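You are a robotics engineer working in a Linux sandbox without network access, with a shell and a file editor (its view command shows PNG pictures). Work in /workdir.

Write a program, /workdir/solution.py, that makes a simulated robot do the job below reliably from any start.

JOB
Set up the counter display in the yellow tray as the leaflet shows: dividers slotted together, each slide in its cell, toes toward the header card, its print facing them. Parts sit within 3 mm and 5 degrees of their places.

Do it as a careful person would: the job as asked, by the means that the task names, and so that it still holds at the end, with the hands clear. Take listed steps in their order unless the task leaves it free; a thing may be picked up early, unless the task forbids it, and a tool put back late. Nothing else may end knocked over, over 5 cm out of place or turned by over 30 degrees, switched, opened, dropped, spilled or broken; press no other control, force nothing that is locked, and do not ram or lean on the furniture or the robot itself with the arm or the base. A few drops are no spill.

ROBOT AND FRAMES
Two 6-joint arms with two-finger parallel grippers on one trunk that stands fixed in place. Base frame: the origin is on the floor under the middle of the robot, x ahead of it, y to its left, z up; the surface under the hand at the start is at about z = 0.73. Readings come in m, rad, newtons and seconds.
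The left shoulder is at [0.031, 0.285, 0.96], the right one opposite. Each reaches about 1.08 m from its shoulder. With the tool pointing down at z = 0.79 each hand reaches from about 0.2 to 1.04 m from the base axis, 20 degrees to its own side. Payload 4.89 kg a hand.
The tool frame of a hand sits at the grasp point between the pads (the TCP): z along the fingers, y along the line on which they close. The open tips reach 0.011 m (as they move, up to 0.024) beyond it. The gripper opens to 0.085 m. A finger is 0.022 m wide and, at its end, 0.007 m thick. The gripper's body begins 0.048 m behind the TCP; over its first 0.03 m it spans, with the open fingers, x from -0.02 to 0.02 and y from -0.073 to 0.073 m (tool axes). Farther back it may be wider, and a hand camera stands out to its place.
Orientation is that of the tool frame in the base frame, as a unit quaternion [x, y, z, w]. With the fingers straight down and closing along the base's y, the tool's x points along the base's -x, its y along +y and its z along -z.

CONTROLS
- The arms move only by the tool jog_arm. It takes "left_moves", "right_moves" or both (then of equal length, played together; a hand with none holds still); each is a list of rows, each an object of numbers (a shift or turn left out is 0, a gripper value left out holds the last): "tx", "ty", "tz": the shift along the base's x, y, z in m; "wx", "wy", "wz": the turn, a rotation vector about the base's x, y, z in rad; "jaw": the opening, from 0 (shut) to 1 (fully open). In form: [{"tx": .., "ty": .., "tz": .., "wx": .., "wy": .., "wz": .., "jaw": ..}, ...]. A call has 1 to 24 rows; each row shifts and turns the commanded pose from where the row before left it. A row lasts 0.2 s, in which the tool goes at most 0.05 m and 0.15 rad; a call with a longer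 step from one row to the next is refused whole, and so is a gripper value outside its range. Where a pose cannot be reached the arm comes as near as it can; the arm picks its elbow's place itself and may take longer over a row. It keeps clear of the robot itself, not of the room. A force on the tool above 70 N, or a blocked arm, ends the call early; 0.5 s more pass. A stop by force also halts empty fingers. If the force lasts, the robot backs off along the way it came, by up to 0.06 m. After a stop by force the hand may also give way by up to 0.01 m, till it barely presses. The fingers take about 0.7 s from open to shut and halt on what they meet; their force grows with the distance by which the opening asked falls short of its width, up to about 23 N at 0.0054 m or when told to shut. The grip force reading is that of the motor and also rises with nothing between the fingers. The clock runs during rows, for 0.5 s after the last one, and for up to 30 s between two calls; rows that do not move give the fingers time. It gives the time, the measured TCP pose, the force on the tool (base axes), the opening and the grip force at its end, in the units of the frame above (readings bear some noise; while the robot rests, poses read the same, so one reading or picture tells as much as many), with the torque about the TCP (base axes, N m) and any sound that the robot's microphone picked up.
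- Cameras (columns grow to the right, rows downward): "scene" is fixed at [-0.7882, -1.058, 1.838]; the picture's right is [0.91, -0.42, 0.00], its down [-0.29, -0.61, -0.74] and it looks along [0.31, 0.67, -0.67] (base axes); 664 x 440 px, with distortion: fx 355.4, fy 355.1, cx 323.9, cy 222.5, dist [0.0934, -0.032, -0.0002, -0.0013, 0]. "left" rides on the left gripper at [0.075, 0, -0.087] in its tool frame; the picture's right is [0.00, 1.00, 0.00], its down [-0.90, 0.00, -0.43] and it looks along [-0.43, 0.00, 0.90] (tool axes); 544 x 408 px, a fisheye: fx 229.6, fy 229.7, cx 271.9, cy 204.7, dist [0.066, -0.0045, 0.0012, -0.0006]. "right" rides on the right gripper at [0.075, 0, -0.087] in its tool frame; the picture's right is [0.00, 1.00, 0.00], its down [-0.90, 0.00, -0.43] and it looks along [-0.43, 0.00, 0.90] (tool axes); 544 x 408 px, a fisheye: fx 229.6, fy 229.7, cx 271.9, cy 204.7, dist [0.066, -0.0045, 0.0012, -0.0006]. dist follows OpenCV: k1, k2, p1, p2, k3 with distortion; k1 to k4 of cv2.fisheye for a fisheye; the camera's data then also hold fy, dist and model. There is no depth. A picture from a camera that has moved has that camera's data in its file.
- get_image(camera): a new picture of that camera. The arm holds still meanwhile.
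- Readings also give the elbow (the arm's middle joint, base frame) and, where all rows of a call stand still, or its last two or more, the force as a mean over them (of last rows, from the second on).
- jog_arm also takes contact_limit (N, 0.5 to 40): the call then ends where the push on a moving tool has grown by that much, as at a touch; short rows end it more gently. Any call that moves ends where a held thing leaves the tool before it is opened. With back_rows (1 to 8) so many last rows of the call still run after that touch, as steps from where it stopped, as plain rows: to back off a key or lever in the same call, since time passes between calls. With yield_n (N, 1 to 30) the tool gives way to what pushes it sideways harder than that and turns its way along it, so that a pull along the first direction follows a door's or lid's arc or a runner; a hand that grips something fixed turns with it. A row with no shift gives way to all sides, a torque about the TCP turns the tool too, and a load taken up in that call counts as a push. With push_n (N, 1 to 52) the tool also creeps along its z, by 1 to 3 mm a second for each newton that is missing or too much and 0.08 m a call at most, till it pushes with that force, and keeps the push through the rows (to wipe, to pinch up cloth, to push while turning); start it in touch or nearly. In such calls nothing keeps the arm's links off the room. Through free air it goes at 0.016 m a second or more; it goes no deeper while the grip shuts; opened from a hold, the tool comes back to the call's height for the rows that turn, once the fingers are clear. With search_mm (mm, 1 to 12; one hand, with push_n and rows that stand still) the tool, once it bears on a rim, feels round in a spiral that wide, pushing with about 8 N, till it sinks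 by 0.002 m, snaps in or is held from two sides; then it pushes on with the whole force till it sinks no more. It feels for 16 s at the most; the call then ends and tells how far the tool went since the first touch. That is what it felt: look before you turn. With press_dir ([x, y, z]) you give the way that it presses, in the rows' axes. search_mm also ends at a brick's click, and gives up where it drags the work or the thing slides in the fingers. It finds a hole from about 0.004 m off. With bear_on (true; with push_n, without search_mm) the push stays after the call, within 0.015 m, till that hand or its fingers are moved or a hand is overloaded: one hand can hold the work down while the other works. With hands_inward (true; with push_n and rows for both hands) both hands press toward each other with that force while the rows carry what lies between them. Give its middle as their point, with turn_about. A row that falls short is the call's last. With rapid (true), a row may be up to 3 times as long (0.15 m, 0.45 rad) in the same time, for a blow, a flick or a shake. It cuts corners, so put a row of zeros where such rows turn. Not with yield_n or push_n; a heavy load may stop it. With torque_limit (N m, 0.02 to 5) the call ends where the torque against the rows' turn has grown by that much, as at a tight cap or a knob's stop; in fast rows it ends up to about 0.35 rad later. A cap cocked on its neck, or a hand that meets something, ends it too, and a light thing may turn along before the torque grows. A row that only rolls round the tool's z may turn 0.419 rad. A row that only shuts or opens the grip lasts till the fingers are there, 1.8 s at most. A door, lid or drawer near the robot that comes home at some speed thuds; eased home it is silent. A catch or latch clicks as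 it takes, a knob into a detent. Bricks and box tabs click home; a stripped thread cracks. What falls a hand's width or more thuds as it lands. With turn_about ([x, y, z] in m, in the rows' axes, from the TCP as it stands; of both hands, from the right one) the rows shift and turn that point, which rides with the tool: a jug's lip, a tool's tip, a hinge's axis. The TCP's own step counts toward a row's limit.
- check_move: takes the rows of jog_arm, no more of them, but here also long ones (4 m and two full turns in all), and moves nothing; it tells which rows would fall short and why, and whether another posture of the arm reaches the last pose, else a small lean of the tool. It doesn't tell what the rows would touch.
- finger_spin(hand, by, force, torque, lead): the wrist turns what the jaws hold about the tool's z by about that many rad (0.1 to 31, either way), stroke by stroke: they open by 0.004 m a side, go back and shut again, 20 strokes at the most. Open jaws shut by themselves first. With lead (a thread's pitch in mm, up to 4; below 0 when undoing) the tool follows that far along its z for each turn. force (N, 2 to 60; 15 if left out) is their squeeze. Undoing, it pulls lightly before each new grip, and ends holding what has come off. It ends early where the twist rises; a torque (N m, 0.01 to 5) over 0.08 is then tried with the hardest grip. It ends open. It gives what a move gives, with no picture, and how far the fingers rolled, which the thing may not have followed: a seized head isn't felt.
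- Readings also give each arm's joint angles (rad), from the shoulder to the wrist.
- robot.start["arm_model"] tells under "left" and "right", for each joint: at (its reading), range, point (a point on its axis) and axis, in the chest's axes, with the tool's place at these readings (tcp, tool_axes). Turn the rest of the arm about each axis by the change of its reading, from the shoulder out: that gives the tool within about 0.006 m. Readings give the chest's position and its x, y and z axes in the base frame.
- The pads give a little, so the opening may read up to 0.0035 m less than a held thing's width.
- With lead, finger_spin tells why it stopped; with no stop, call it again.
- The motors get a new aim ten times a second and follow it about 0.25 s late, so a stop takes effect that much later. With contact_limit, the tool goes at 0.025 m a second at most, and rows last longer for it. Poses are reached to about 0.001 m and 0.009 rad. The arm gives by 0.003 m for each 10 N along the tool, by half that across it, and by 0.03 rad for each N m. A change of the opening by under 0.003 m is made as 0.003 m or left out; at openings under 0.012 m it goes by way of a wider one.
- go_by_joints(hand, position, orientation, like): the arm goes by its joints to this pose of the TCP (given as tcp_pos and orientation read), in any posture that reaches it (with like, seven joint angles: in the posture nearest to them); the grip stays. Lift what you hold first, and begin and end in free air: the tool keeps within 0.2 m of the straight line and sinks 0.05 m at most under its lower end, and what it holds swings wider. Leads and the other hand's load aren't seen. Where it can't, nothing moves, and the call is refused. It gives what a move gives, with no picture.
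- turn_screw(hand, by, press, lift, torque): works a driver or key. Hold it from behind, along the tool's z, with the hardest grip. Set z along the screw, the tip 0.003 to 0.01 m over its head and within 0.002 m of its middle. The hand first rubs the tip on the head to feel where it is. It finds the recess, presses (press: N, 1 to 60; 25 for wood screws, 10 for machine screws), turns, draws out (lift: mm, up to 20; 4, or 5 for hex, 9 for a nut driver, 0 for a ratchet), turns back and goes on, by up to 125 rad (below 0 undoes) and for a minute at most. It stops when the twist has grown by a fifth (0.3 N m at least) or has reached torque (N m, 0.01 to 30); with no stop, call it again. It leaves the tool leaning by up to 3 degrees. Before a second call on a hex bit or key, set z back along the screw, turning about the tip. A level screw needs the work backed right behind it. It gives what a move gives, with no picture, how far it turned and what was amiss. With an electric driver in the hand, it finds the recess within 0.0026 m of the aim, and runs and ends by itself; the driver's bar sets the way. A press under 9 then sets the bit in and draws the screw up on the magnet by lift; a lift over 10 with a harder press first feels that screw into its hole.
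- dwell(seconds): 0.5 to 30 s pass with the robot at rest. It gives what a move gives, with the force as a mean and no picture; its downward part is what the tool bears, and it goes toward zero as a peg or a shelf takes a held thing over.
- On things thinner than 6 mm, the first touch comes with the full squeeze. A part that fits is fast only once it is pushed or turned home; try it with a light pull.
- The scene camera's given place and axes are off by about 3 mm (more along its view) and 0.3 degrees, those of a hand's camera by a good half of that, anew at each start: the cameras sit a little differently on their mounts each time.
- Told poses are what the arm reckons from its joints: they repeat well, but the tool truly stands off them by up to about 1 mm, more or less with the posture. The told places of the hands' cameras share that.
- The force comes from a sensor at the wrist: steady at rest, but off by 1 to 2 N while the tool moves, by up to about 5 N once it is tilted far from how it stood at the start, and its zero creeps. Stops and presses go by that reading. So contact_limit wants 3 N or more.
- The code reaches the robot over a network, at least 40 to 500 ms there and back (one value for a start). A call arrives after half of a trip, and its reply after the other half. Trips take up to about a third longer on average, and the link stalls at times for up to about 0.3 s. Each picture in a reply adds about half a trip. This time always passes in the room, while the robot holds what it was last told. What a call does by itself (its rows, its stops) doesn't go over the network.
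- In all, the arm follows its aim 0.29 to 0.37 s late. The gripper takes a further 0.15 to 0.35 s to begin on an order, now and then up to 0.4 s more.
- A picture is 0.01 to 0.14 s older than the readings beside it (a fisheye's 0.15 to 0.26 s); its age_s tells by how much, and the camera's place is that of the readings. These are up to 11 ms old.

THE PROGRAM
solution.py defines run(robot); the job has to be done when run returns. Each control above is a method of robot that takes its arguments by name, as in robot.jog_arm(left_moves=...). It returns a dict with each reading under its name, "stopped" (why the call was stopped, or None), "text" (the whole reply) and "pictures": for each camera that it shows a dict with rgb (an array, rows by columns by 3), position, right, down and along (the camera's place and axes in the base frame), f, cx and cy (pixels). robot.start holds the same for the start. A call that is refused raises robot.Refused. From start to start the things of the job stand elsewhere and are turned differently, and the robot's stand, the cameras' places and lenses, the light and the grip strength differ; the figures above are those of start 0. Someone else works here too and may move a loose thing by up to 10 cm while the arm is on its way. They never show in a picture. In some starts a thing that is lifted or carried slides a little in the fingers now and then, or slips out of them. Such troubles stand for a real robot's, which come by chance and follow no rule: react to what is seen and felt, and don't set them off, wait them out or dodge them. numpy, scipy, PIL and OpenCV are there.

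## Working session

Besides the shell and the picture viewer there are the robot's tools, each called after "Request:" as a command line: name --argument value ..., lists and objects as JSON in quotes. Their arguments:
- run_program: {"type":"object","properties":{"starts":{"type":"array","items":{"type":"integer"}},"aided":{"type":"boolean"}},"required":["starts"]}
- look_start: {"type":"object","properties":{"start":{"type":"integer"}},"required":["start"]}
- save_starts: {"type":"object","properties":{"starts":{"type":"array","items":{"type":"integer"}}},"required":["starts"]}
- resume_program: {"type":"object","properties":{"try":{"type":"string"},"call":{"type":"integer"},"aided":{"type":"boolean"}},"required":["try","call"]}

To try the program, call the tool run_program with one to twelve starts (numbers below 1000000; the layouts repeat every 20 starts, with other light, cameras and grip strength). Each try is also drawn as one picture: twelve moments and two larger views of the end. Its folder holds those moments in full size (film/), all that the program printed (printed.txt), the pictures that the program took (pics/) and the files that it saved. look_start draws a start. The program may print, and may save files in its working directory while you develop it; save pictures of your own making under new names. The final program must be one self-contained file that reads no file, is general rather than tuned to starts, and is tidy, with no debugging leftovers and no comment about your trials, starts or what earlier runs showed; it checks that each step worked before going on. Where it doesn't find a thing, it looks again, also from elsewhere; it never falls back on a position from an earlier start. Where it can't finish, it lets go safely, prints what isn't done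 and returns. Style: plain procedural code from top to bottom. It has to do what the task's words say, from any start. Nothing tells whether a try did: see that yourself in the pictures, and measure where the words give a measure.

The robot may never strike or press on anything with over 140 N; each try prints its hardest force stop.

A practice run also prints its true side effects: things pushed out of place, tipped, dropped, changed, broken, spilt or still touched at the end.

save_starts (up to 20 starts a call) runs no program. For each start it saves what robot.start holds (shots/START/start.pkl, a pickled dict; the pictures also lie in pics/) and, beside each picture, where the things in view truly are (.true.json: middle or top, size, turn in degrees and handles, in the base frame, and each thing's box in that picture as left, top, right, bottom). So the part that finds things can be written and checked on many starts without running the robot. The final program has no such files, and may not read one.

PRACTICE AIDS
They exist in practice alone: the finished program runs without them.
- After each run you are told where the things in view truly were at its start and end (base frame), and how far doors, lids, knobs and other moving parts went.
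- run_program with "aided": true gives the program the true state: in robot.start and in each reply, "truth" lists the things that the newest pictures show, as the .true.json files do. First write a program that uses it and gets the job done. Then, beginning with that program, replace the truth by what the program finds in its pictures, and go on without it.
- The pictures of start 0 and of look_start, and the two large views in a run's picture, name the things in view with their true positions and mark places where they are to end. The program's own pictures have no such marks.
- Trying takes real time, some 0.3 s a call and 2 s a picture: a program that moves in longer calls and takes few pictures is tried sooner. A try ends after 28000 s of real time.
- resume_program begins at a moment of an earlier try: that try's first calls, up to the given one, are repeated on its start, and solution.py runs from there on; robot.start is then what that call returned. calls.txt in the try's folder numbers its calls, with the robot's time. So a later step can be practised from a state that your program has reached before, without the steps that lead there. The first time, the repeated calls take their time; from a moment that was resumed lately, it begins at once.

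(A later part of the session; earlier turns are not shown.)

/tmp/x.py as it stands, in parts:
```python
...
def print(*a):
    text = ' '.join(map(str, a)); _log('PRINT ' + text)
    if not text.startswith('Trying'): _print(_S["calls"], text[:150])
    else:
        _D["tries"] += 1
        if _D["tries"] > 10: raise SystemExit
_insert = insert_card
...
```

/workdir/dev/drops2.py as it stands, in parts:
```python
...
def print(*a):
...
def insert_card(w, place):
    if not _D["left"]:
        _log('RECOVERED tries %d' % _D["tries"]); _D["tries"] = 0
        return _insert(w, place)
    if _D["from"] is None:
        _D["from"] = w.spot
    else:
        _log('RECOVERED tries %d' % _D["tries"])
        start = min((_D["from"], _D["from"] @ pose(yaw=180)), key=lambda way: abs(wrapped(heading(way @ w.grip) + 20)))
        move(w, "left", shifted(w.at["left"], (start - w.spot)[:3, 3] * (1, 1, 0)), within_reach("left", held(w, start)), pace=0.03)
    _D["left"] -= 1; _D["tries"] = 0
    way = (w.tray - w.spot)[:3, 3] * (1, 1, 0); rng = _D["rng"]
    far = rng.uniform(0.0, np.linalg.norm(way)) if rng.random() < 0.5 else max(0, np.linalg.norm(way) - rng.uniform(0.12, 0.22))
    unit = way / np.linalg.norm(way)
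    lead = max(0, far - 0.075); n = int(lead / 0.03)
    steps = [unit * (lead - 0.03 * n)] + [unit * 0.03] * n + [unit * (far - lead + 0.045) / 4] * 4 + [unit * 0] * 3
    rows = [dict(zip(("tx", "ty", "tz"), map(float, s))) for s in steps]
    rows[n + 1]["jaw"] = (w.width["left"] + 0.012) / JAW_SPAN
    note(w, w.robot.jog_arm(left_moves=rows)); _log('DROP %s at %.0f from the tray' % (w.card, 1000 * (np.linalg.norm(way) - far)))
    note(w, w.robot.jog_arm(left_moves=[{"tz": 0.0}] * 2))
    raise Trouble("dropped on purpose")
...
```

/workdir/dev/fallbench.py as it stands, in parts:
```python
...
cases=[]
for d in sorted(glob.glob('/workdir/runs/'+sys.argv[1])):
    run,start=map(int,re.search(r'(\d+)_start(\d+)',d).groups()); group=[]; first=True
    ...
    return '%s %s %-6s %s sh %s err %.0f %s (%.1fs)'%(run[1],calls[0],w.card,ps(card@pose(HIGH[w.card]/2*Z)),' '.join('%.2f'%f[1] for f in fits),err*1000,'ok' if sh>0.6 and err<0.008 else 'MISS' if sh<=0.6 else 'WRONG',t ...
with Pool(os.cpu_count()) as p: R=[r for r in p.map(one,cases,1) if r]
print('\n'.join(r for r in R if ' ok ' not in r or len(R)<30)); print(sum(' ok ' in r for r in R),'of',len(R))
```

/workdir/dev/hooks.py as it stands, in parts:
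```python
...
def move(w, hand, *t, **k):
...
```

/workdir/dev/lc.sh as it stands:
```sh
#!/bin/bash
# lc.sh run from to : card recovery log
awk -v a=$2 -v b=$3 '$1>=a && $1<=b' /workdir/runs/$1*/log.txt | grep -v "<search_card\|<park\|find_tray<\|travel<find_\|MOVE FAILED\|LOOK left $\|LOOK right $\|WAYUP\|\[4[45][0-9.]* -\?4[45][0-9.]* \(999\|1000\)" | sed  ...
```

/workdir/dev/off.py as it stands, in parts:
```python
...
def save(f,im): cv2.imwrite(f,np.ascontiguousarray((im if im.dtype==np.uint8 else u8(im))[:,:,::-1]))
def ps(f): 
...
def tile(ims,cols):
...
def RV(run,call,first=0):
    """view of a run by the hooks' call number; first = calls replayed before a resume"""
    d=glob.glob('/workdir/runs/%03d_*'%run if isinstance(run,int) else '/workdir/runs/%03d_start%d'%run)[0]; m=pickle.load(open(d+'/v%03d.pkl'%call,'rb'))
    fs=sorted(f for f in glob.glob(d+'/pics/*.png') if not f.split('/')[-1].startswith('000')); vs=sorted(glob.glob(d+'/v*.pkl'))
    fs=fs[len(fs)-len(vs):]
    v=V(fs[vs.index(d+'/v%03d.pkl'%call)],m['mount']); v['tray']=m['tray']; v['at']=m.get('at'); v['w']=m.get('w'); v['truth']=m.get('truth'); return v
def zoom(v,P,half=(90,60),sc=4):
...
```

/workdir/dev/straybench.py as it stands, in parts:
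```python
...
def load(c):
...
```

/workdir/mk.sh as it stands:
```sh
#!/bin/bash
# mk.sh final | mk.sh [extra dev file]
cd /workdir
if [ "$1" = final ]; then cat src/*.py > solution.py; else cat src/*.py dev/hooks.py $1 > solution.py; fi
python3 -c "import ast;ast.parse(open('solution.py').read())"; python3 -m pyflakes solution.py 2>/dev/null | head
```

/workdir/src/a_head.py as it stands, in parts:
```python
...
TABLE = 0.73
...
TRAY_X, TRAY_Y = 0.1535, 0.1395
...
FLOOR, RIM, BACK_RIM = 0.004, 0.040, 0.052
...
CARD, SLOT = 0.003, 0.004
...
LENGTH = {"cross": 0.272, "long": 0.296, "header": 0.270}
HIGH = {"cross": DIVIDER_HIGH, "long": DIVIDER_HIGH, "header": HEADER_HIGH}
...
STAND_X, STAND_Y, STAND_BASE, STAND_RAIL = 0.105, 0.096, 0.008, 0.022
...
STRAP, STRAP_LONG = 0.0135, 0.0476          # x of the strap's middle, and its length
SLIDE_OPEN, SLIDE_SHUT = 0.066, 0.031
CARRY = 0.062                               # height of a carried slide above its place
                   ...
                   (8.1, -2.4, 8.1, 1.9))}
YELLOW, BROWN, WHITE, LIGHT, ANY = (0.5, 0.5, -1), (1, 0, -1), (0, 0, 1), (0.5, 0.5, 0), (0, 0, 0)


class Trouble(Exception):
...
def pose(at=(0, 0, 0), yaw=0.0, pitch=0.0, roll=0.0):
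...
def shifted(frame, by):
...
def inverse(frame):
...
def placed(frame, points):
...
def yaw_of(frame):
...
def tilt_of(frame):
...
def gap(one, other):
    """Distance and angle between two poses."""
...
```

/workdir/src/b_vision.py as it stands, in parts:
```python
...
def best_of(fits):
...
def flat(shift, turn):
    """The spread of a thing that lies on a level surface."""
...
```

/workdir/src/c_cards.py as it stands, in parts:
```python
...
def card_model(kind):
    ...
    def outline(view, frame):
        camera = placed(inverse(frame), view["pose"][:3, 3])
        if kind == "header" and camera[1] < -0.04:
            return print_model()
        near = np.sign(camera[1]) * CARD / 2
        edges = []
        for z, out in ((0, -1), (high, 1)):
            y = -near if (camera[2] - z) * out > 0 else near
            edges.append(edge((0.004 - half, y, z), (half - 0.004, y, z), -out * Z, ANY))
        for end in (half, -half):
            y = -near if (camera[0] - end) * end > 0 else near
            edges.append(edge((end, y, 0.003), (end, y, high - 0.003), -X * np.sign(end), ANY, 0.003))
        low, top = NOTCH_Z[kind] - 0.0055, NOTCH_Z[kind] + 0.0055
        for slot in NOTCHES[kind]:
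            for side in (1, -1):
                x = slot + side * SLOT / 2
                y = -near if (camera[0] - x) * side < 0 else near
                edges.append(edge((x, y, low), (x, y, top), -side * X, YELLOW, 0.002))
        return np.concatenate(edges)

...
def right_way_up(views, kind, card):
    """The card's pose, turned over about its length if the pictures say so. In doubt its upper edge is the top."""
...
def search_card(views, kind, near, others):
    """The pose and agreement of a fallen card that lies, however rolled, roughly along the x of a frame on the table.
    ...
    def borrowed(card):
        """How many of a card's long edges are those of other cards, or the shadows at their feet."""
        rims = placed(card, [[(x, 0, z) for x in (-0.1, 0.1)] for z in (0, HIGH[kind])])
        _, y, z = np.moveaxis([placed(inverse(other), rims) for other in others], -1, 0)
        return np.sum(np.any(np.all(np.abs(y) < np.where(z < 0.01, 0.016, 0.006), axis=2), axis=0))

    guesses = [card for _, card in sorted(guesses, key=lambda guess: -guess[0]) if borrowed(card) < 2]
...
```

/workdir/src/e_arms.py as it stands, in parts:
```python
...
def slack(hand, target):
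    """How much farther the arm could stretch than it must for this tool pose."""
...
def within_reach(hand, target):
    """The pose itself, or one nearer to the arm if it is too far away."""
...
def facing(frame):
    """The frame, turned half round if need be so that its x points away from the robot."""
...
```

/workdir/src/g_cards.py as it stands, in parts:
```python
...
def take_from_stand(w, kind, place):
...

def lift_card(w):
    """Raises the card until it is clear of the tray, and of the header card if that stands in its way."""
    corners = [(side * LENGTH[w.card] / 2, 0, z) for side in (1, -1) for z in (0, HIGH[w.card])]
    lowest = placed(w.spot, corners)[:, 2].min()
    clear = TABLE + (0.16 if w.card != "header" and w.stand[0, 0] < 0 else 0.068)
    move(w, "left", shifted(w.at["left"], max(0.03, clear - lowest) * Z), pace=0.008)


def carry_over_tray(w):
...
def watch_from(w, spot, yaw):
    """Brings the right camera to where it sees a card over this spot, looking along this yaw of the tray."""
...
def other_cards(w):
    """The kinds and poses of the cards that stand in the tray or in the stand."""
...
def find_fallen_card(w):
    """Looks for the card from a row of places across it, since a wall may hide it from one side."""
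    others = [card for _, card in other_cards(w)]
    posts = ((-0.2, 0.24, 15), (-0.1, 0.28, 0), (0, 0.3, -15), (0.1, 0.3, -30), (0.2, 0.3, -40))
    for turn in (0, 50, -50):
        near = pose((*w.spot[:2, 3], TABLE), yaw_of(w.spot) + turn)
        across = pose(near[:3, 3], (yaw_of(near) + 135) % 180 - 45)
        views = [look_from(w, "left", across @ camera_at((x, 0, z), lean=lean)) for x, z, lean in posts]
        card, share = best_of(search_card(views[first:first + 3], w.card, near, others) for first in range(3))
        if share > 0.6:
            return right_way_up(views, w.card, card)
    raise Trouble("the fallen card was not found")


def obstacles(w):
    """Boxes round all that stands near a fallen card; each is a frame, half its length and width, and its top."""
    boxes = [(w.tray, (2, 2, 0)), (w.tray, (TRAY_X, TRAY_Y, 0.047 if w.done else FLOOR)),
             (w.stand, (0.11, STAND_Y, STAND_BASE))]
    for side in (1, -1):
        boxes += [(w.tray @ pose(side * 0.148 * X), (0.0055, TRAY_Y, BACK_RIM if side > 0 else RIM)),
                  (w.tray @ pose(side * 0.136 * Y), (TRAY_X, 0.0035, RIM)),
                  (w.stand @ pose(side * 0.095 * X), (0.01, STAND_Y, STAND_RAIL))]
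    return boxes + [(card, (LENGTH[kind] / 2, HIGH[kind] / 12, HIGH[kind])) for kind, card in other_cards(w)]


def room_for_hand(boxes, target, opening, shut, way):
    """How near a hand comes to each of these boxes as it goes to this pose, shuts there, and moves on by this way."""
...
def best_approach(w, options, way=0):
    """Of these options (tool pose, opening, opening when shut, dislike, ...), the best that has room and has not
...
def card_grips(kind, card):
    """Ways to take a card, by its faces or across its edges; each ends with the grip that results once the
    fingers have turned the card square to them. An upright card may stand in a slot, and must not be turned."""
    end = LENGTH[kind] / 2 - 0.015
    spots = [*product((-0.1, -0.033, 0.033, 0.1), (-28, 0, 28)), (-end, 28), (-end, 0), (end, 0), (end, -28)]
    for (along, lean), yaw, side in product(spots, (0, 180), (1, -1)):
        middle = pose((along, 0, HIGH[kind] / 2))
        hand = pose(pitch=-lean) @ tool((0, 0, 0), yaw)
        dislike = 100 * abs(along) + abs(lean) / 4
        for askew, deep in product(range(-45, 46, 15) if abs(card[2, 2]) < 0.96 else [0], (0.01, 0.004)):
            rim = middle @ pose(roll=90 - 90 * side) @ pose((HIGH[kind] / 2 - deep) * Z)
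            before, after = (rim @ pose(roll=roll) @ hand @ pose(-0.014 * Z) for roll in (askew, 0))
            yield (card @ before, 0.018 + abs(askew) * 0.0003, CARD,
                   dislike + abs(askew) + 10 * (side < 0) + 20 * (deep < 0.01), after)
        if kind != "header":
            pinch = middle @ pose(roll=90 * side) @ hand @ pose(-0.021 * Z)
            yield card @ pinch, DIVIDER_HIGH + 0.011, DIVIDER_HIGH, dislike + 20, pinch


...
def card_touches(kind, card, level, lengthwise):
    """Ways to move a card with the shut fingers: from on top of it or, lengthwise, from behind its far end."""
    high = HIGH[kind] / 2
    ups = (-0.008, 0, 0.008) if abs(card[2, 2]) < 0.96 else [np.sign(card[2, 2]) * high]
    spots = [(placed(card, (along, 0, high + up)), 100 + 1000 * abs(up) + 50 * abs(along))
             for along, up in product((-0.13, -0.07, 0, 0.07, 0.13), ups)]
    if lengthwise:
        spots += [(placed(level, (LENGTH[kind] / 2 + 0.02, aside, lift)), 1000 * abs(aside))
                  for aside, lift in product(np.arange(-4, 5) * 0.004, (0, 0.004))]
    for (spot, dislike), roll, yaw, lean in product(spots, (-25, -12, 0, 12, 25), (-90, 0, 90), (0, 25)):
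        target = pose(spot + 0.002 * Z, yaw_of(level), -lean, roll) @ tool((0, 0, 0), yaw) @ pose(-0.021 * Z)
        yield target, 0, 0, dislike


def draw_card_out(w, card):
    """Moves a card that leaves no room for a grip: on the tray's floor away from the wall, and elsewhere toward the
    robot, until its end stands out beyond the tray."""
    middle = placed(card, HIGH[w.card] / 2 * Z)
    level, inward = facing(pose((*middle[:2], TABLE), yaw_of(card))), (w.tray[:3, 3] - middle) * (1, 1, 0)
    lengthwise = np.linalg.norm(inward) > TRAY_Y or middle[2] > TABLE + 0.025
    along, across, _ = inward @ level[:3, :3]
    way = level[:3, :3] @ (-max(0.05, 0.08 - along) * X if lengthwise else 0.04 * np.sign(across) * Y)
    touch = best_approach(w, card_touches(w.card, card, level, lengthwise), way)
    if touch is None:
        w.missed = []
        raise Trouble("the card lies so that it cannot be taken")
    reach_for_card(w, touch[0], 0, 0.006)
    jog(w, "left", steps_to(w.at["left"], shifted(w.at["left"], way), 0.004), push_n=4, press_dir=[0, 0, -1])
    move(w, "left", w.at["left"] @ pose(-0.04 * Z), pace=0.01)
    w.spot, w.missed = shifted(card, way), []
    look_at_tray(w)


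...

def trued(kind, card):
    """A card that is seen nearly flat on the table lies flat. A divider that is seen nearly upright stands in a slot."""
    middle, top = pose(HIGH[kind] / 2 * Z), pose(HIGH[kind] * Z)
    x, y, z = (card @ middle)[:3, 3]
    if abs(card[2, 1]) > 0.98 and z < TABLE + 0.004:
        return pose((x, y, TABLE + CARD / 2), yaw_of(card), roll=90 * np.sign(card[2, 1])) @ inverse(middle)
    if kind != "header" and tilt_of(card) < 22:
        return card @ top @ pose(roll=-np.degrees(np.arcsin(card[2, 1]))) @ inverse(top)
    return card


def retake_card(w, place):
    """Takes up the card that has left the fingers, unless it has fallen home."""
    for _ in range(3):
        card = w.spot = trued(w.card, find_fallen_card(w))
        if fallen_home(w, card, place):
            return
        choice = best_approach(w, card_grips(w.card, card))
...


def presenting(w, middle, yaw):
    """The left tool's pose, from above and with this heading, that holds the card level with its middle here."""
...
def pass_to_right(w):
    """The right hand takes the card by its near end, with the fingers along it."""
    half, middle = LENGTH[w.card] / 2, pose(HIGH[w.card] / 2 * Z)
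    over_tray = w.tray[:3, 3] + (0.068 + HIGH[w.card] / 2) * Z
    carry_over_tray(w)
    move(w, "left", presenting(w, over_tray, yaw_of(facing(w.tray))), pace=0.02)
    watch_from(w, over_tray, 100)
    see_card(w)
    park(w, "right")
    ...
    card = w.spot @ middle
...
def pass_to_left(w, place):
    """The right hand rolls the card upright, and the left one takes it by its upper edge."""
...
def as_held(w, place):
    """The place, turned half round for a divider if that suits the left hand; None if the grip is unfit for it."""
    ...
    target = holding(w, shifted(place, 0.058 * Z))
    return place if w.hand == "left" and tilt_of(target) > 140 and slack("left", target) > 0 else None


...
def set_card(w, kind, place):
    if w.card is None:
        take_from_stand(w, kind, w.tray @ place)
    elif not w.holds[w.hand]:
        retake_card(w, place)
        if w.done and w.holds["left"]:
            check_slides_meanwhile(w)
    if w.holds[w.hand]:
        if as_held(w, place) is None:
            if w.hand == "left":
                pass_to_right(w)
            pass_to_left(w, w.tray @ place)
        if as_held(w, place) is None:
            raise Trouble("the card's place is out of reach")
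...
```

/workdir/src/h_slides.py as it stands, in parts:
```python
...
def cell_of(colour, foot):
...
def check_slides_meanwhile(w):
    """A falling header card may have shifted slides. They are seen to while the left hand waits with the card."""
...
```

```bash
cd /workdir; dev/lc.sh 038_start503 622 672 190 | cut -c1-190| grep -v "look_from\|travel<look\|find_fallen_card: LOOK left $" | head -70
```

```text
623 1557 best_of: CARD [776.6 124.7 769.4] y15.2 p0.2 r76.3 sh0.93
623 1557 best_of: CARD [776.9 124.8 769.7] y15.2 p0.3 r76.3 sh0.98
623 1557 best_of: CARD [777.0 124.5 769.6] y15.2 p0.2 r76.7 sh0.99
624 1572 travel: l [871.1 68.6 920.7] h15.2 F[-0.2, 1.7, 1.2] w31.9 g0.0 
625 1577 reach_for_card: l [871.2 68.8 819.9] h14.9 F[-0.2, 1.8, 1.6] w31.9 g0.0 
626 1582 feel: l [883.4 88.2 792.9] h15.2 F[0.0, 1.5, 1.7] w31.9 g0.0 
627 1584 grasp: l [884.1 89.1 796.5] h14.5 F[2.0, 2.5, 7.9] w17.3 g41.7 
628 1588 lift_card: l [883.8 88.4 909.7] h15.3 F[-0.3, 1.4, 0.9] w2.9 g37.0 
630 1598 travel: r [673.1 -157.9 889.6] h-89.7 F[-0.6, 0.0, 1.3] w85.2 g0.0 
631 1598 check_slides: LOOK right display[0.671, -0.076, 0.756] y-91 t0 three-s[0.669, -0.076, 0.751] y89 t0 one-slo[0.67, -0.009, 0.751] y-1 t0 one-slo[0.669, -0.076, 0.751] y-1 t0 one-slo[
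631 1598 see_tray: tray [671.9 -66.6 730.0] y-1.1 sh0.13
631 1598 PRINT Trying again: the tray is not where it was.
636 1618 travel: r [670.0 -168.9 889.1] h-91.3 F[-0.5, -0.7, 1.3] w85.2 g0.0 
637 1618 see_tray: tray [671.8 -77.5 730.0] y-1.1 sh0.96
637 1618 check_slides: fit [744.0 -43.9 734.0] y-3.1 sh0.89 intray [71.6 35.0 4.0] y-2.0
637 1618 check_slides: fit [742.5 -112.1 734.0] y-1.8 sh0.98 intray [71.4 -33.3 4.0] y-0.7
637 1618 check_slides: fit [741.0 -178.1 734.0] y-2.5 sh0.89 intray [71.2 -99.3 4.0] y-1.4
637 1618 check_slides: fit [597.0 -42.8 734.0] y-1.4 sh0.75 intray [-75.4 33.2 4.0] y-0.2
637 1618 check_slides: fit [595.2 -175.8 734.0] y-2.5 sh0.88 intray [-74.6 -99.8 4.0] y-1.4
637 1618 check_slides: fit [596.8 -108.5 734.0] y-3.7 sh0.98 intray [-74.4 -32.4 4.0] y-2.6
637 1618 check_slides: fit [745.4 22.3 734.0] y-3.4 sh0.58 intray [71.7 101.1 4.0] y-2.3
637 1618 check_slides: fit [599.4 23.6 734.0] y-4.7 sh0.62 intray [-74.3 99.6 4.0] y-3.6
638 1620 travel: r [598.3 -6.8 813.8] h-90.9 F[-0.7, -0.4, 1.3] w85.2 g0.1 
639 1620 see_tray: tray [672.6 -77.2 730.0] y-1.1 sh0.95
639 1620 settle_slide: fit [599.2 24.7 734.0] y-3.0 sh0.93 intray [-75.3 100.4 4.0] y-1.8
639 1620 read_foot: WORD L0.86 R0.48
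640 1626 RECOVERED tries 2
641 1631 carry_over_tray: l [743.0 -46.2 1080.7] h-0.1 F[-0.8, 0.1, -0.5] w2.9 g36.9 
642 1636 see_tray_below: l [810.9 -174.1 935.5] h-90.8 F[-3.1, -0.9, -1.2] w3.2 g36.7 
643 1636 see_tray_below: LOOK left display[0.741, -0.078, 0.756] y-93 t0 three-s[0.739, -0.078, 0.751] y87 t0 one-slo[0.742, -0.011, 0.751] y-3 t0 one-slo[0.739, -0.078, 0.751] y-3 t0 one-sl
643 1636 see_tray_below: tray [676.0 -74.9 730.0] y-2.9 sh0.07
644 1638 see_tray_below: l [813.3 -128.6 935.2] h-91.3 F[-1.8, -2.4, -0.6] w3.2 g36.6 
645 1638 see_tray_below: LOOK left display[0.76, -0.05, 0.756] y-88 t0 three-s[0.757, -0.049, 0.751] y92 t0 one-slo[0.755, 0.018, 0.751] y2 t0 one-slo[0.757, -0.05, 0.751] y2 t0 one-slo[0.76
645 1638 see_tray_below: tray [673.2 -78.8 730.0] y-0.0 sh0.00
646 1639 see_tray_below: l [810.8 -201.9 934.3] h-91.4 F[-1.4, -0.2, -2.2] w2.9 g36.9 
646 1639 PRINT Trying again: the left hand did not get to its place (out of reach).
652 1660 carry_over_tray: l [776.1 8.2 1081.0] h-0.2 F[-0.5, 0.7, -0.7] w2.9 g37.1 
653 1663 pass_to_right: l [851.8 -44.8 935.7] h2.6 F[-0.7, 0.6, 2.4] w2.9 g36.5 
654 1668 travel: r [794.6 -213.3 927.8] h102.9 F[-0.7, -0.3, 1.7] w85.2 g0.1 
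655 1668 see_card: LOOK right header [0.764, -0.049, 0.848] y3 t6
655 1668 see_card: tray [759.8 -49.2 730.0] y2.5 sh0.54
655 1668 pass_to_right: GRIP [96.0 0.0 147.3] y-180.0 p22.1 r-180.0 intray [11.0 -0.0 49.9] y0.1 p-5.5
657 1679 pass_to_right: l [733.1 194.5 1084.2] h45.0 F[-0.3, 1.1, 0.6] w2.9 g36.5 
658 1684 pass_to_right: r [509.7 11.0 1006.0] h45.2 F[1.6, 4.9, 1.3] w29.5 g0.0 
659 1688 feel: r [552.0 53.2 1005.8] h45.1 F[1.6, 5.0, 1.3] w29.5 g0.0 
660 1690 grasp: r [552.1 53.1 1005.7] h45.1 F[1.9, 4.9, 1.0] w2.9 g36.4 
661 1692 set_jaws: l [733.1 194.4 1084.2] h45.0 F[-0.2, 1.4, 1.2] w28.8 g0.0 
662 1694 pass_to_right: l [730.0 159.8 1144.9] h45.0 F[0.0, 1.2, 0.8] w28.8 g0.0 
663 1696 pass_to_left: r [551.0 50.6 1008.9] h45.0 F[1.4, 5.1, 0.8] w2.9 g36.4 
664 1698 travel: l [616.6 116.8 1124.2] h45.1 F[-0.2, 1.0, 1.4] w28.8 g0.0 
665 1702 feel: l [616.8 116.8 1073.3] h45.1 F[-0.6, 1.0, 1.6] w28.8 g0.0 
666 1704 grasp: l [616.8 116.6 1073.3] h44.9 F[0.1, 0.5, 1.4] w2.9 g36.4 
667 1706 set_jaws: r [551.3 50.8 1008.9] h45.0 F[1.8, 5.2, 1.3] w30.0 g0.1 
668 1708 pass_to_left: r [501.8 1.5 1009.8] h45.1 F[1.8, 5.6, 1.1] w30.0 g0.0 
669 1712 RECOVERED tries 1
670 1715 carry_over_tray: l [731.0 -77.8 1073.6] h44.6 F[-0.4, 1.4, 1.5] w2.9 g36.8 
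672 1721 see_tray_below: l [899.2 -3.4 929.3] h-87.2 F[-2.0, -0.5, -1.8] w2.9 g36.7 
```

```bash
cd /workdir; python3 - <<'EOF'
def sub(p,old,new):
    s=open(p).read(); assert s.count(old)==1,(p,old,s.count(old)); open(p,'w').write(s.replace(old,new))
sub('src/a_head.py','''YELLOW, BROWN, WHITE, LIGHT, ANY = (0.5, 0.5, -1), (1, 0, -1), (0, 0, 1), (0.5, 0.5, 0), (0, 0, 0)
''','''YELLOW, BROWN, WHITE, LIGHT, ANY = (0.5, 0.5, -1), (1, 0, -1), (0, 0, 1), (0.5, 0.5, 0), (0, 0, 0)
OFF_WHITE = (0.25, 0.25, -1)                # yellow, brown or dark
''')
sub('src/c_cards.py','-side * X, YELLOW, 0.002))','-side * X, OFF_WHITE, 0.002))')
p='src/g_cards.py'
sub(p,'''    posts = ((-0.2, 0.24, 15), (-0.1, 0.28, 0), (0, 0.3, -15), (0.1, 0.3, -30), (0.2, 0.3, -40))
    for turn in (0, 50, -50):
''','''    posts = ((-0.2, 0.24, 15), (-0.1, 0.28, 0), (0, 0.3, -15), (0.1, 0.3, -30), (0.2, 0.3, -40))
    for turn, enough in ((0, 0.6), (50, 0.6), (-50, 0.6), (0, 0.5)):
''')
sub(p,'''        if share > 0.6:
            return right_way_up(views, w.card, card)''','''        if share > enough:
            return right_way_up(views, w.card, card)''')
sub(p,'''    boxes = [(w.tray, (2, 2, 0)), (w.tray, (TRAY_X, TRAY_Y, 0.047 if w.done else FLOOR)),
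             (w.stand, (0.11, STAND_Y, STAND_BASE))]
''','''    boxes = [(w.tray, (2, 2, 0)), (w.tray, (TRAY_X, TRAY_Y, FLOOR + (SOLE if w.done else 0))),
             (w.stand, (0.11, STAND_Y, STAND_BASE))]
    boxes += [(w.tray @ cell_of(*slide) @ pose(STRAP * X), (0.027, 0.03, SLIDE_HIGH)) for slide in w.done]
''')
sub('src/a_head.py','''SLIDE_OPEN, SLIDE_SHUT''','''SOLE, SLIDE_HIGH = 0.016, 0.044
SLIDE_OPEN, SLIDE_SHUT''')
sub(p,'''(LENGTH[kind] / 2, HIGH[kind] / 12, HIGH[kind])) for kind''','''(LENGTH[kind] / 2, HIGH[kind] / 12, HIGH[kind] + 0.002)) for kind''')
sub(p,'''else [0], (0.01, 0.004)):''','''else [0], (0.01, 0.004, -0.001)):''')
sub(p,'''10 * (side < 0) + 20 * (deep < 0.01), after)''','''10 * (side < 0) + 3300 * (0.01 - deep), after)''')
sub(p,'''def trued(kind, card):
    """A card that is seen nearly flat on the table lies flat. A divider that is seen nearly upright stands in a slot."""
    middle, top = pose(HIGH[kind] / 2 * Z), pose(HIGH[kind] * Z)
    x, y, z = (card @ middle)[:3, 3]
    if abs(card[2, 1]) > 0.98 and z < TABLE + 0.004:
        return pose((x, y, TABLE + CARD / 2), yaw_of(card), roll=90 * np.sign(card[2, 1])) @ inverse(middle)
    if kind != "header" and tilt_of(card) < 22:
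''','''def trued(w, card):
    """A card seen nearly flat on the table or the tray's floor lies flat; a divider seen nearly upright is in a slot."""
    middle, top = pose(HIGH[w.card] / 2 * Z), pose(HIGH[w.card] * Z)
    x, y, z = (card @ middle)[:3, 3]
    ground = TABLE + FLOOR * (gap(card, w.tray)[0] < TRAY_Y)
    if abs(card[2, 1]) > 0.98 and z < ground + 0.0045:
        return pose((x, y, ground + CARD / 2), yaw_of(card), roll=90 * np.sign(card[2, 1])) @ inverse(middle)
    if w.card != "header" and tilt_of(card) < 22:
''')
sub(p,'trued(w.card, find_fallen_card(w))','trued(w, find_fallen_card(w))')
sub(p,'''    """Raises the card until it is clear of the tray, and of the header card if that stands in its way."""
''','''    """Raises the card until it is clear of the tray, and of the header card if that stands in its way."""
''')
sub(p,'''    clear = TABLE + (0.16 if w.card != "header" and w.stand[0, 0] < 0 else 0.068)
''','''    clear = TABLE + (0.16 if w.card != "header" and w.stand[0, 0] < 0 else 0.068) + sag(w)
''')
sub(p,'''def lift_card(w):''','''def sag(w):
    """How far an end of the heavy header card may sink when it is held off its middle."""
    return 0.3 * abs(w.grip[0, 3]) * (w.card == "header")


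def lift_card(w):''')
sub(p,'''    over_tray = w.tray[:3, 3] + (0.068 + HIGH[w.card] / 2) * Z
    carry_over_tray(w)
    move(w, "left", presenting(w, over_tray, yaw_of(facing(w.tray))), pace=0.02)
    watch_from(w, over_tray, 100)
''','''    over_tray = w.tray[:3, 3] + (0.068 + sag(w) + HIGH[w.card] / 2) * Z
    carry_over_tray(w)
    move(w, "left", within_reach("left", presenting(w, over_tray, yaw_of(facing(w.tray)))), pace=0.02)
    watch_from(w, w.spot[:3, 3], 100)
''')
sub(p,'''    return place if w.hand == "left" and tilt_of(target) > 140 and slack("left", target) > 0 else None
''','''    fit_for_it = w.hand == "left" and tilt_of(target) > 140 and slack("left", target) > 0 and sag(w) < 0.024
    return place if fit_for_it else None
''')
sub(p,'''    if w.card is None:
        take_from_stand(w, kind, w.tray @ place)
    elif not w.holds[w.hand]:
        retake_card(w, place)
        if w.done and w.holds["left"]:
            check_slides_meanwhile(w)
    if w.holds[w.hand]:
        if as_held(w, place) is None:
            if w.hand == "left":
                pass_to_right(w)
            pass_to_left(w, w.tray @ place)
''','''    second_go = w.card is not None
    if not second_go:
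        take_from_stand(w, kind, w.tray @ place)
    elif not w.holds[w.hand]:
        retake_card(w, place)
    if w.holds[w.hand]:
        if as_held(w, place) is None:
            if w.hand == "left":
                pass_to_right(w)
            pass_to_left(w, w.tray @ place)
        if second_go and w.done:
            check_slides_meanwhile(w)
''')
sub('dev/drops2.py','''move(w, "left", shifted(w.at["left"], (start - w.spot)[:3, 3] * (1, 1, 0)), within''','''move(w, "left", within_reach("left", shifted(w.at["left"], (start - w.spot)[:3, 3] * (1, 1, 0))), within''')
EOF
grep -n "header_grip\|top_grip" src/*.py | head; cat > /tmp/a.py <<'EOF'
exec(open('dev/off.py').read())
import re,time
for st,kind,skip in ((501,'three',0),(509,'three',0),(511,'three',0),(516,'three',0),(514,'header',502)):
    L=[int(l.split()[0]) for l in open('runs/038_start%d/log.txt'%st) if re.search(r' find_fallen_card<\w+: LOOK',l) and int(l.split()[0])>skip][:5]
    vs=[RV((38,st),c) for c in L]; w=SimpleNamespace(**vs[0]['w'])
    others=[card for _,card in other_cards(w)]; near=pose((*w.spot[:2,3],TABLE),yaw_of(w.spot))
    fits=[search_card(vs[f:f+3],w.card,near,others) for f in range(3)]
    card,sh=best_of(fits); card=trued(w,right_way_up(vs,w.card,card))
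    print(st,ps(card@pose(HIGH[w.card]/2*Z)),['%.2f'%f[1] for f in fits])
    pickle.dump((vars(w),card),open('/tmp/c%d.pkl'%st,'wb'))
    for k in range(2):
        t=time.time(); c=best_approach(w,card_grips(w.card,card))
        if c is None: print('   none'); break
        print('   ',ps(inverse(card)@c[0]),'open %.0f shut %.0f dislike %.0f room %.1f (%.0fs)'%(c[1]*1e3,c[2]*1e3,c[3],1e3*room_for_hand(obstacles(w),*c[:3],0).min(),time.time()-t)); w.missed.append(c[0])
EOF
python3 /tmp/a.py
```

```text
src/f_tray.py:70:    return header_grip([header]) is not None and slide_grip(cells) is not None
src/g_cards.py:23:def header_grip(places):
src/g_cards.py:31:def top_grip(kind, place):
src/g_cards.py:35:    grip = header_grip([place])
src/g_cards.py:44:    slot, grip, opening = HEADER_SLOT, top_grip(kind, place), 0.016
src/g_cards.py:46:        grip, opening = header_grip([w.stand @ in_stand(slot) @ forward, place @ forward]), 0.035
src/g_cards.py:355:    grip = pose(yaw=180 * (backward and w.card != "header")) @ top_grip(w.card, place)
501 [748.3 286.8 767.7] y-5.12 p0.07 r29.25 ['0.43', '0.67', '0.72']
    [-33.0 0.0 49.0] y-180.00 p0.00 r-180.00 open 18 shut 3 dislike 40 room 2.1 (1s)
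    [33.0 0.0 49.0] y-180.00 p0.00 r-180.00 open 18 shut 3 dislike 40 room 2.0 (1s)
509 [758.3 267.2 767.5] y-11.90 p0.28 r0.00 ['-0.10', '0.49', '0.64']
    [-33.0 -0.0 49.0] y180.00 p0.00 r180.00 open 18 shut 3 dislike 40 room 4.6 (0s)
    [33.0 -0.0 49.0] y180.00 p0.00 r180.00 open 18 shut 3 dislike 40 room 4.3 (0s)
511 [712.7 201.2 765.0] y16.63 p0.11 r47.21 ['0.73', '0.75', '0.65']
    [-121.0 3.6 37.5] y-180.00 p0.00 r-165.00 open 22 shut 3 dislike 27 room 3.0 (0s)
    [-121.0 7.0 36.1] y-180.00 p0.00 r-150.00 open 27 shut 3 dislike 42 room 3.2 (0s)
516 [726.7 304.4 765.4] y14.99 p0.04 r46.74 ['0.69', '0.72', '0.72']
   none
514 [654.3 100.5 753.4] y-0.25 p13.09 r89.99 ['0.20', '0.15', '0.28']
    [-120.0 9.9 134.9] y-180.00 p0.00 r-135.00 open 32 shut 3 dislike 57 room -1.5 (1s)
    [-100.0 9.9 0.1] y-180.00 p0.00 r-45.00 open 32 shut 3 dislike 65 room 0.3 (1s)
```

```bash
cd /workdir; python3 - <<'EOF'
s=open('dev/off.py').read()
old="""fs=sorted(f for f in glob.glob(d+'/pics/*.png') if not f.split('/')[-1].startswith('000')); vs=sorted(glob.glob(d+'/v*.pkl'))"""
new="""fs=sorted((f for f in glob.glob(d+'/pics/*.png') if not f.split('/')[-1].startswith('000')),key=lambda f:int(f.split('/')[-1].split('_')[0])); vs=sorted(glob.glob(d+'/v*.pkl'),key=lambda f:int(f.split('/')[-1][1:-4]))"""
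assert old in s; open('dev/off.py','w').write(s.replace(old,new))
EOF
sed -i "s/for st,kind,skip in .*/for st,kind,skip in ((514,'header',502),):/" /tmp/a.py; python3 /tmp/a.py; cat > /tmp/b.py <<'EOF'
exec(open('dev/off.py').read())
d,card=pickle.load(open('/tmp/c516.pkl','rb')); w=SimpleNamespace(**d)
middle = placed(card, HIGH[w.card] / 2 * Z)
level, inward = facing(pose((*middle[:2], TABLE), yaw_of(card))), (w.tray[:3, 3] - middle) * (1, 1, 0)
along, across, _ = inward @ level[:3, :3]
way = level[:3, :3] @ (-max(0.05, 0.08 - along) * X); print(way)
c=best_approach(w, card_touches(w.card, card, level, True), way)
print(None if c is None else (ps(inverse(level)@c[0]),c[3]))
R=[(room_for_hand(obstacles(w),*o[:3],0).min(),ps(inverse(card)@o[0]),o[2],180-tilt_of(o[0])) for o in card_grips(w.card,card) if tilt_of(o[0])>118]
for r in sorted(R,reverse=True)[:5]: print(r)
EOF
python3 /tmp/b.py
```

```text
514 [687.7 179.3 780.5] y8.64 p0.00 r90.25 ['0.95', '0.97', '0.97']
    [-120.0 9.9 0.1] y180.00 p0.00 r-45.00 open 32 shut 3 dislike 67 room 4.9 (0s)
    [-33.0 9.9 134.9] y-180.00 p0.00 r-135.00 open 32 shut 3 dislike 48 room 1.0 (0s)
[-0.1404 -0.0376  0.    ]
('[-0.0 5.8 52.9] y90.00 p0.00 r180.00', 108.0)
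(np.float64(-0.0013553530738756592), '[-121.0 3.6 48.5] y-180.00 p0.00 r-165.00', 0.003, np.float64(31.740846681653466))
(np.float64(-0.0013553530738756592), '[-121.0 3.6 48.5] y-0.00 p0.00 r165.00', 0.003, np.float64(31.740846681653466))
(np.float64(-0.0013690498721385669), '[-100.0 3.6 48.5] y-180.00 p0.00 r-165.00', 0.003, np.float64(31.740846681653466))
(np.float64(-0.0013690498721385669), '[-100.0 3.6 48.5] y-0.00 p0.00 r165.00', 0.003, np.float64(31.740846681653466))
(np.float64(-0.0014127491808823833), '[-33.0 3.6 48.5] y-180.00 p0.00 r-165.00', 0.003, np.float64(31.740846681653466))
```

```bash
cd /workdir; python3 - <<'EOF'
def sub(p,old,new):
    s=open(p).read(); assert s.count(old)==1,(p,old,s.count(old)); open(p,'w').write(s.replace(old,new))
p='src/g_cards.py'
sub(p,'''    if lengthwise:
        spots += [(placed(level, (LENGTH[kind] / 2 + 0.02, aside, lift)), 1000 * abs(aside))
                  for aside, lift in product(np.arange(-4, 5) * 0.004, (0, 0.004))]
''','''    if lengthwise:
        lifts = (0, 0.004, max(0, placed(card, high * Z)[2] - TABLE - 0.01))
        spots += [(placed(level, (LENGTH[kind] / 2 + 0.02, aside, lift)), 1000 * abs(aside))
                  for aside, lift in product(np.arange(-4, 5) * 0.004, lifts)]
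''')
sub(p,'''    """Moves a card that leaves no room for a grip: on the tray's floor away from the wall, and elsewhere toward the
    robot, until its end stands out beyond the tray."""
''','''    """Moves a card that leaves no room for a grip: on the tray's floor away from the wall, and elsewhere toward the
    robot, until its end stands out beyond the tray or the other cards."""
''')
sub(p,'''    lengthwise = np.linalg.norm(inward) > TRAY_Y or middle[2] > TABLE + 0.025
    along, across, _ = inward @ level[:3, :3]
    way = level[:3, :3] @ (-max(0.05, 0.08 - along) * X if lengthwise else 0.04 * np.sign(across) * Y)
''','''    (along, across, _), on_top = inward @ level[:3, :3], middle[2] > TABLE + 0.025
    lengthwise = on_top or np.linalg.norm(inward) > TRAY_Y
    way = level[:3, 0] * -max(0.05, 0 if on_top else 0.08 - along) if lengthwise else level[:3, 1] * 0.04 * np.sign(across)
''')
EOF
sed -i 's/-max(0.05, 0.08 - along)/-0.05/' /tmp/b.py; python3 /tmp/b.py | head -2; cp -r src bak/src_c11b; (time OMP_NUM_THREADS=1 python3 dev/fallbench.py '03[7]_start*' all) > /tmp/fb.txt 2>&1; cat /tmp/fb.txt
```

```text
[-0.0483 -0.0129  0.    ]
('[156.0 8.0 48.4] y90.00 p0.00 r180.00', np.float64(8.0))
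509 77 cross  [754.9 246.3 748.4] y-11.78 p0.08 r15.33 sh 0.69 0.68 0.64 err 21 WRONG (5.9s)
509 94 cross  [731.0 243.0 739.7] y-12.49 p-0.26 r-130.90 sh 0.57 0.62 0.55 err 34 WRONG (6.0s)
76 of 78

real	4m45.729s
user	8m51.234s
sys	0m4.456s
```

```bash
cd /workdir; python3 dev/dropsum.py 037_start509 | head -2; dev/lc.sh 037_start509 36 112 170 | cut -c1-150 | grep "CARD\|PRINT\|grasp\|draw_card\|three" | awk '!/CARD/ || substr($NF,3)+0>0.5'; cat > /tmp/a.py <<'EOF'
exec(open('dev/off.py').read())
ims=[]
for c0 in (77,94):
    vs=[RV((37,509),c0+2*k) for k in range(5)]; w=SimpleNamespace(**vs[0]['w'])
    print([ (x['centre'],x['tilt']) for v in vs for x in v['truth'] if x['name'].startswith('three')][:1], [ps(c) for _,c in other_cards(w)][:2])
    ims+=[zoom(v,np.array([0.755,0.25,0.75]),(125,55),2) for v in vs[:4]]
save('/tmp/t.png',tile(ims,4))
EOF
python3 /tmp/a.py
```

```text
037_start509
  36 cross at 217 | z19 p0 r15 sh0.64 | 71:fallen card was not found.; | ok 177s
 37   89 PRINT Trying again: dropped on purpose.
 51  117 best_of: CARD [756.2 243.0 782.6] y-11.7 p-0.1 r94.5 sh0.55
 51  117 best_of: CARD [753.0 237.8 767.4] y-11.7 p0.1 r36.3 sh0.51
 51  117 best_of: CARD [698.8 136.6 712.4] y-2.8 p0.2 r-1.0 sh0.54
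 71  156 PRINT Trying again: the fallen card was not found.
 85  189 best_of: CARD [750.4 247.1 748.6] y-11.7 p0.2 r15.3 sh0.64
 85  189 best_of: CARD [753.0 238.0 767.0] y-11.7 p0.3 r36.8 sh0.51
 85  189 best_of: CARD [699.5 136.8 712.2] y-2.8 p0.1 r-0.7 sh0.57
 89  221 draw_card_out: l [680.1 266.8 767.4] h-11.5 F[0.7, -2.3, 2.2] w0.0 g31.9 
 90  223 draw_card_out: l [683.0 283.7 802.6] h-11.5 F[1.0, -0.7, -0.5] w0.0 g31.1 
 92  226 look_at_tray: LOOK left three-s[0.743, 0.231, 0.769] y-13 t10 one-slo[0.772, 0.34, 0.755] y-13 t0 one-slo[0.755, 0.265, 0.755] y-13 t0 one-sl
102  241 best_of: CARD [753.4 226.5 769.7] y-12.5 r-4.2 sh0.67
102  241 best_of: CARD [736.8 241.7 739.6] y-12.5 p-0.2 r-130.8 sh0.58
102  241 best_of: CARD [711.8 157.0 743.1] y-2.1 p-0.5 r-35.2 sh0.51
106  262 grasp: l [786.0 221.5 797.4] h-12.5 F[-0.1, 0.4, -0.2] w2.9 g34.7 
110  271 insert_card: LOOK left three-s[0.703, 0.007, 0.808] y-93 t1
[([0.755, 0.236, 0.767], 36)] ['[751.7 232.8 738.0] y-11.67 p0.00 r0.00', '[759.4 270.0 738.0] y-11.67 p0.00 r0.00']
[([0.743, 0.231, 0.769], 10)] ['[751.7 232.8 738.0] y-11.67 p0.00 r0.00', '[759.4 270.0 738.0] y-11.67 p0.00 r0.00']
```

View /tmp/t.png

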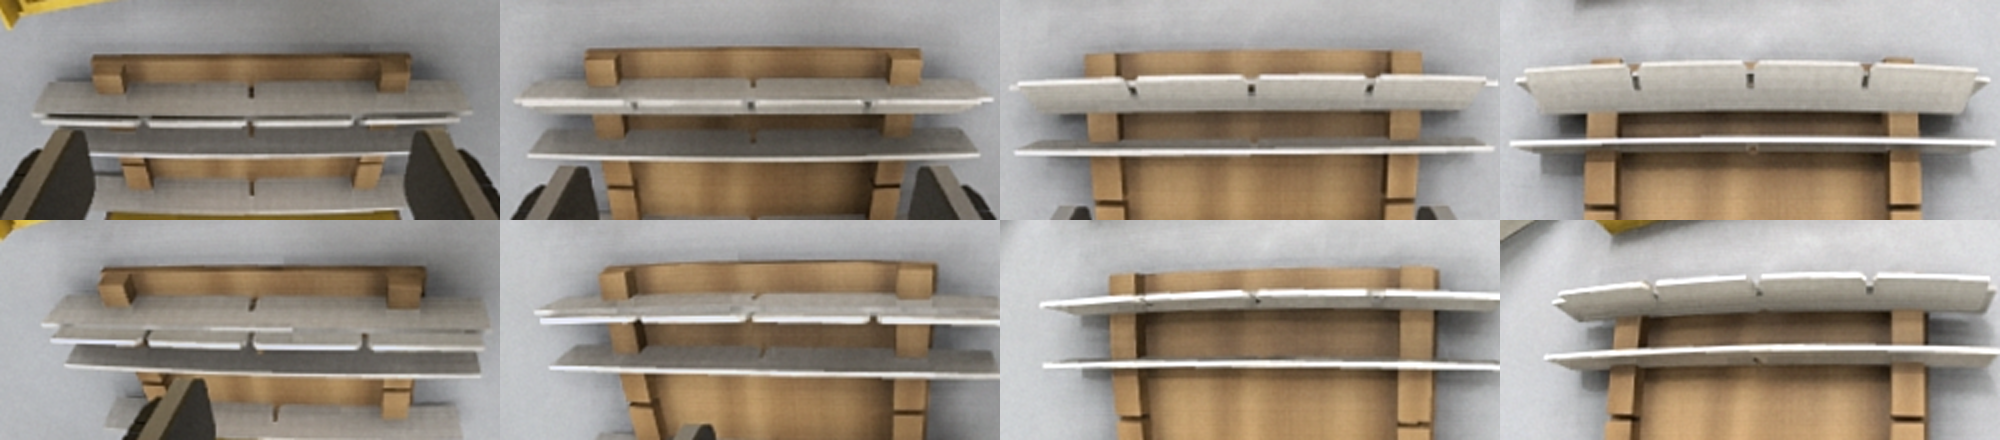

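```bash
cd /workdir; python3 - <<'EOF'
def sub(p,old,new):
    s=open(p).read(); assert s.count(old)==1,(p,old,s.count(old)); open(p,'w').write(s.replace(old,new))
p='src/c_cards.py'
sub(p,'''        _, y, z = np.moveaxis([placed(inverse(other), rims) for other in others], -1, 0)
        return np.sum(np.any(np.all(np.abs(y) < np.where(z < 0.01, 0.016, 0.006), axis=2), axis=0))
''','''        _, y, z = np.moveaxis([placed(inverse(other), rims) for _, other in others], -1, 0)
        tops = np.array([HIGH[other] + 0.004 for other, _ in others])[:, None, None]
        return np.sum(np.any(np.all((np.abs(y) < np.where(z < 0.01, 0.016, 0.006)) & (z < tops), axis=2), axis=0))
''')
p='src/g_cards.py'
sub(p,'''    others = [card for _, card in other_cards(w)]
''','')
sub(p,'w.card, near, others) for first','w.card, near, other_cards(w)) for first')
s=open('dev/fallbench.py').read()
s=s.replace("others=[card for _,card in other_cards(w)]","others=other_cards(w)").replace("for d in sorted(glob.glob('/workdir/runs/'+sys.argv[1])):","for d in sorted(d for g in sys.argv[1].split(',') for d in glob.glob('/workdir/runs/'+g)):")
s=s.replace("with Pool(","seen={}; cases=[c for c in cases if seen.setdefault(c[0],[]).append(1) or len(seen[c[0]])<=int(os.environ.get('MAX',99))]\nwith Pool(")
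open('dev/fallbench.py','w').write(s)
EOF
(time MAX=4 OMP_NUM_THREADS=1 python3 dev/fallbench.py '038_start*,037_start*' all) > /tmp/fb.txt 2>&1; cat /tmp/fb.txt
```

```text
88 of 88

real	4m28.168s
user	8m21.422s
sys	0m4.877s
```

```bash
cd /workdir; sed -i 's/if _D\["tries"\] > 10/if _D["tries"] > 4/' dev/drops2.py; cat dev/drops2.py > /tmp/x.py; echo '_SEED={"cross":1,"long":1}' >> /tmp/x.py; ./mk.sh /tmp/x.py
```

```text
(no output)
```

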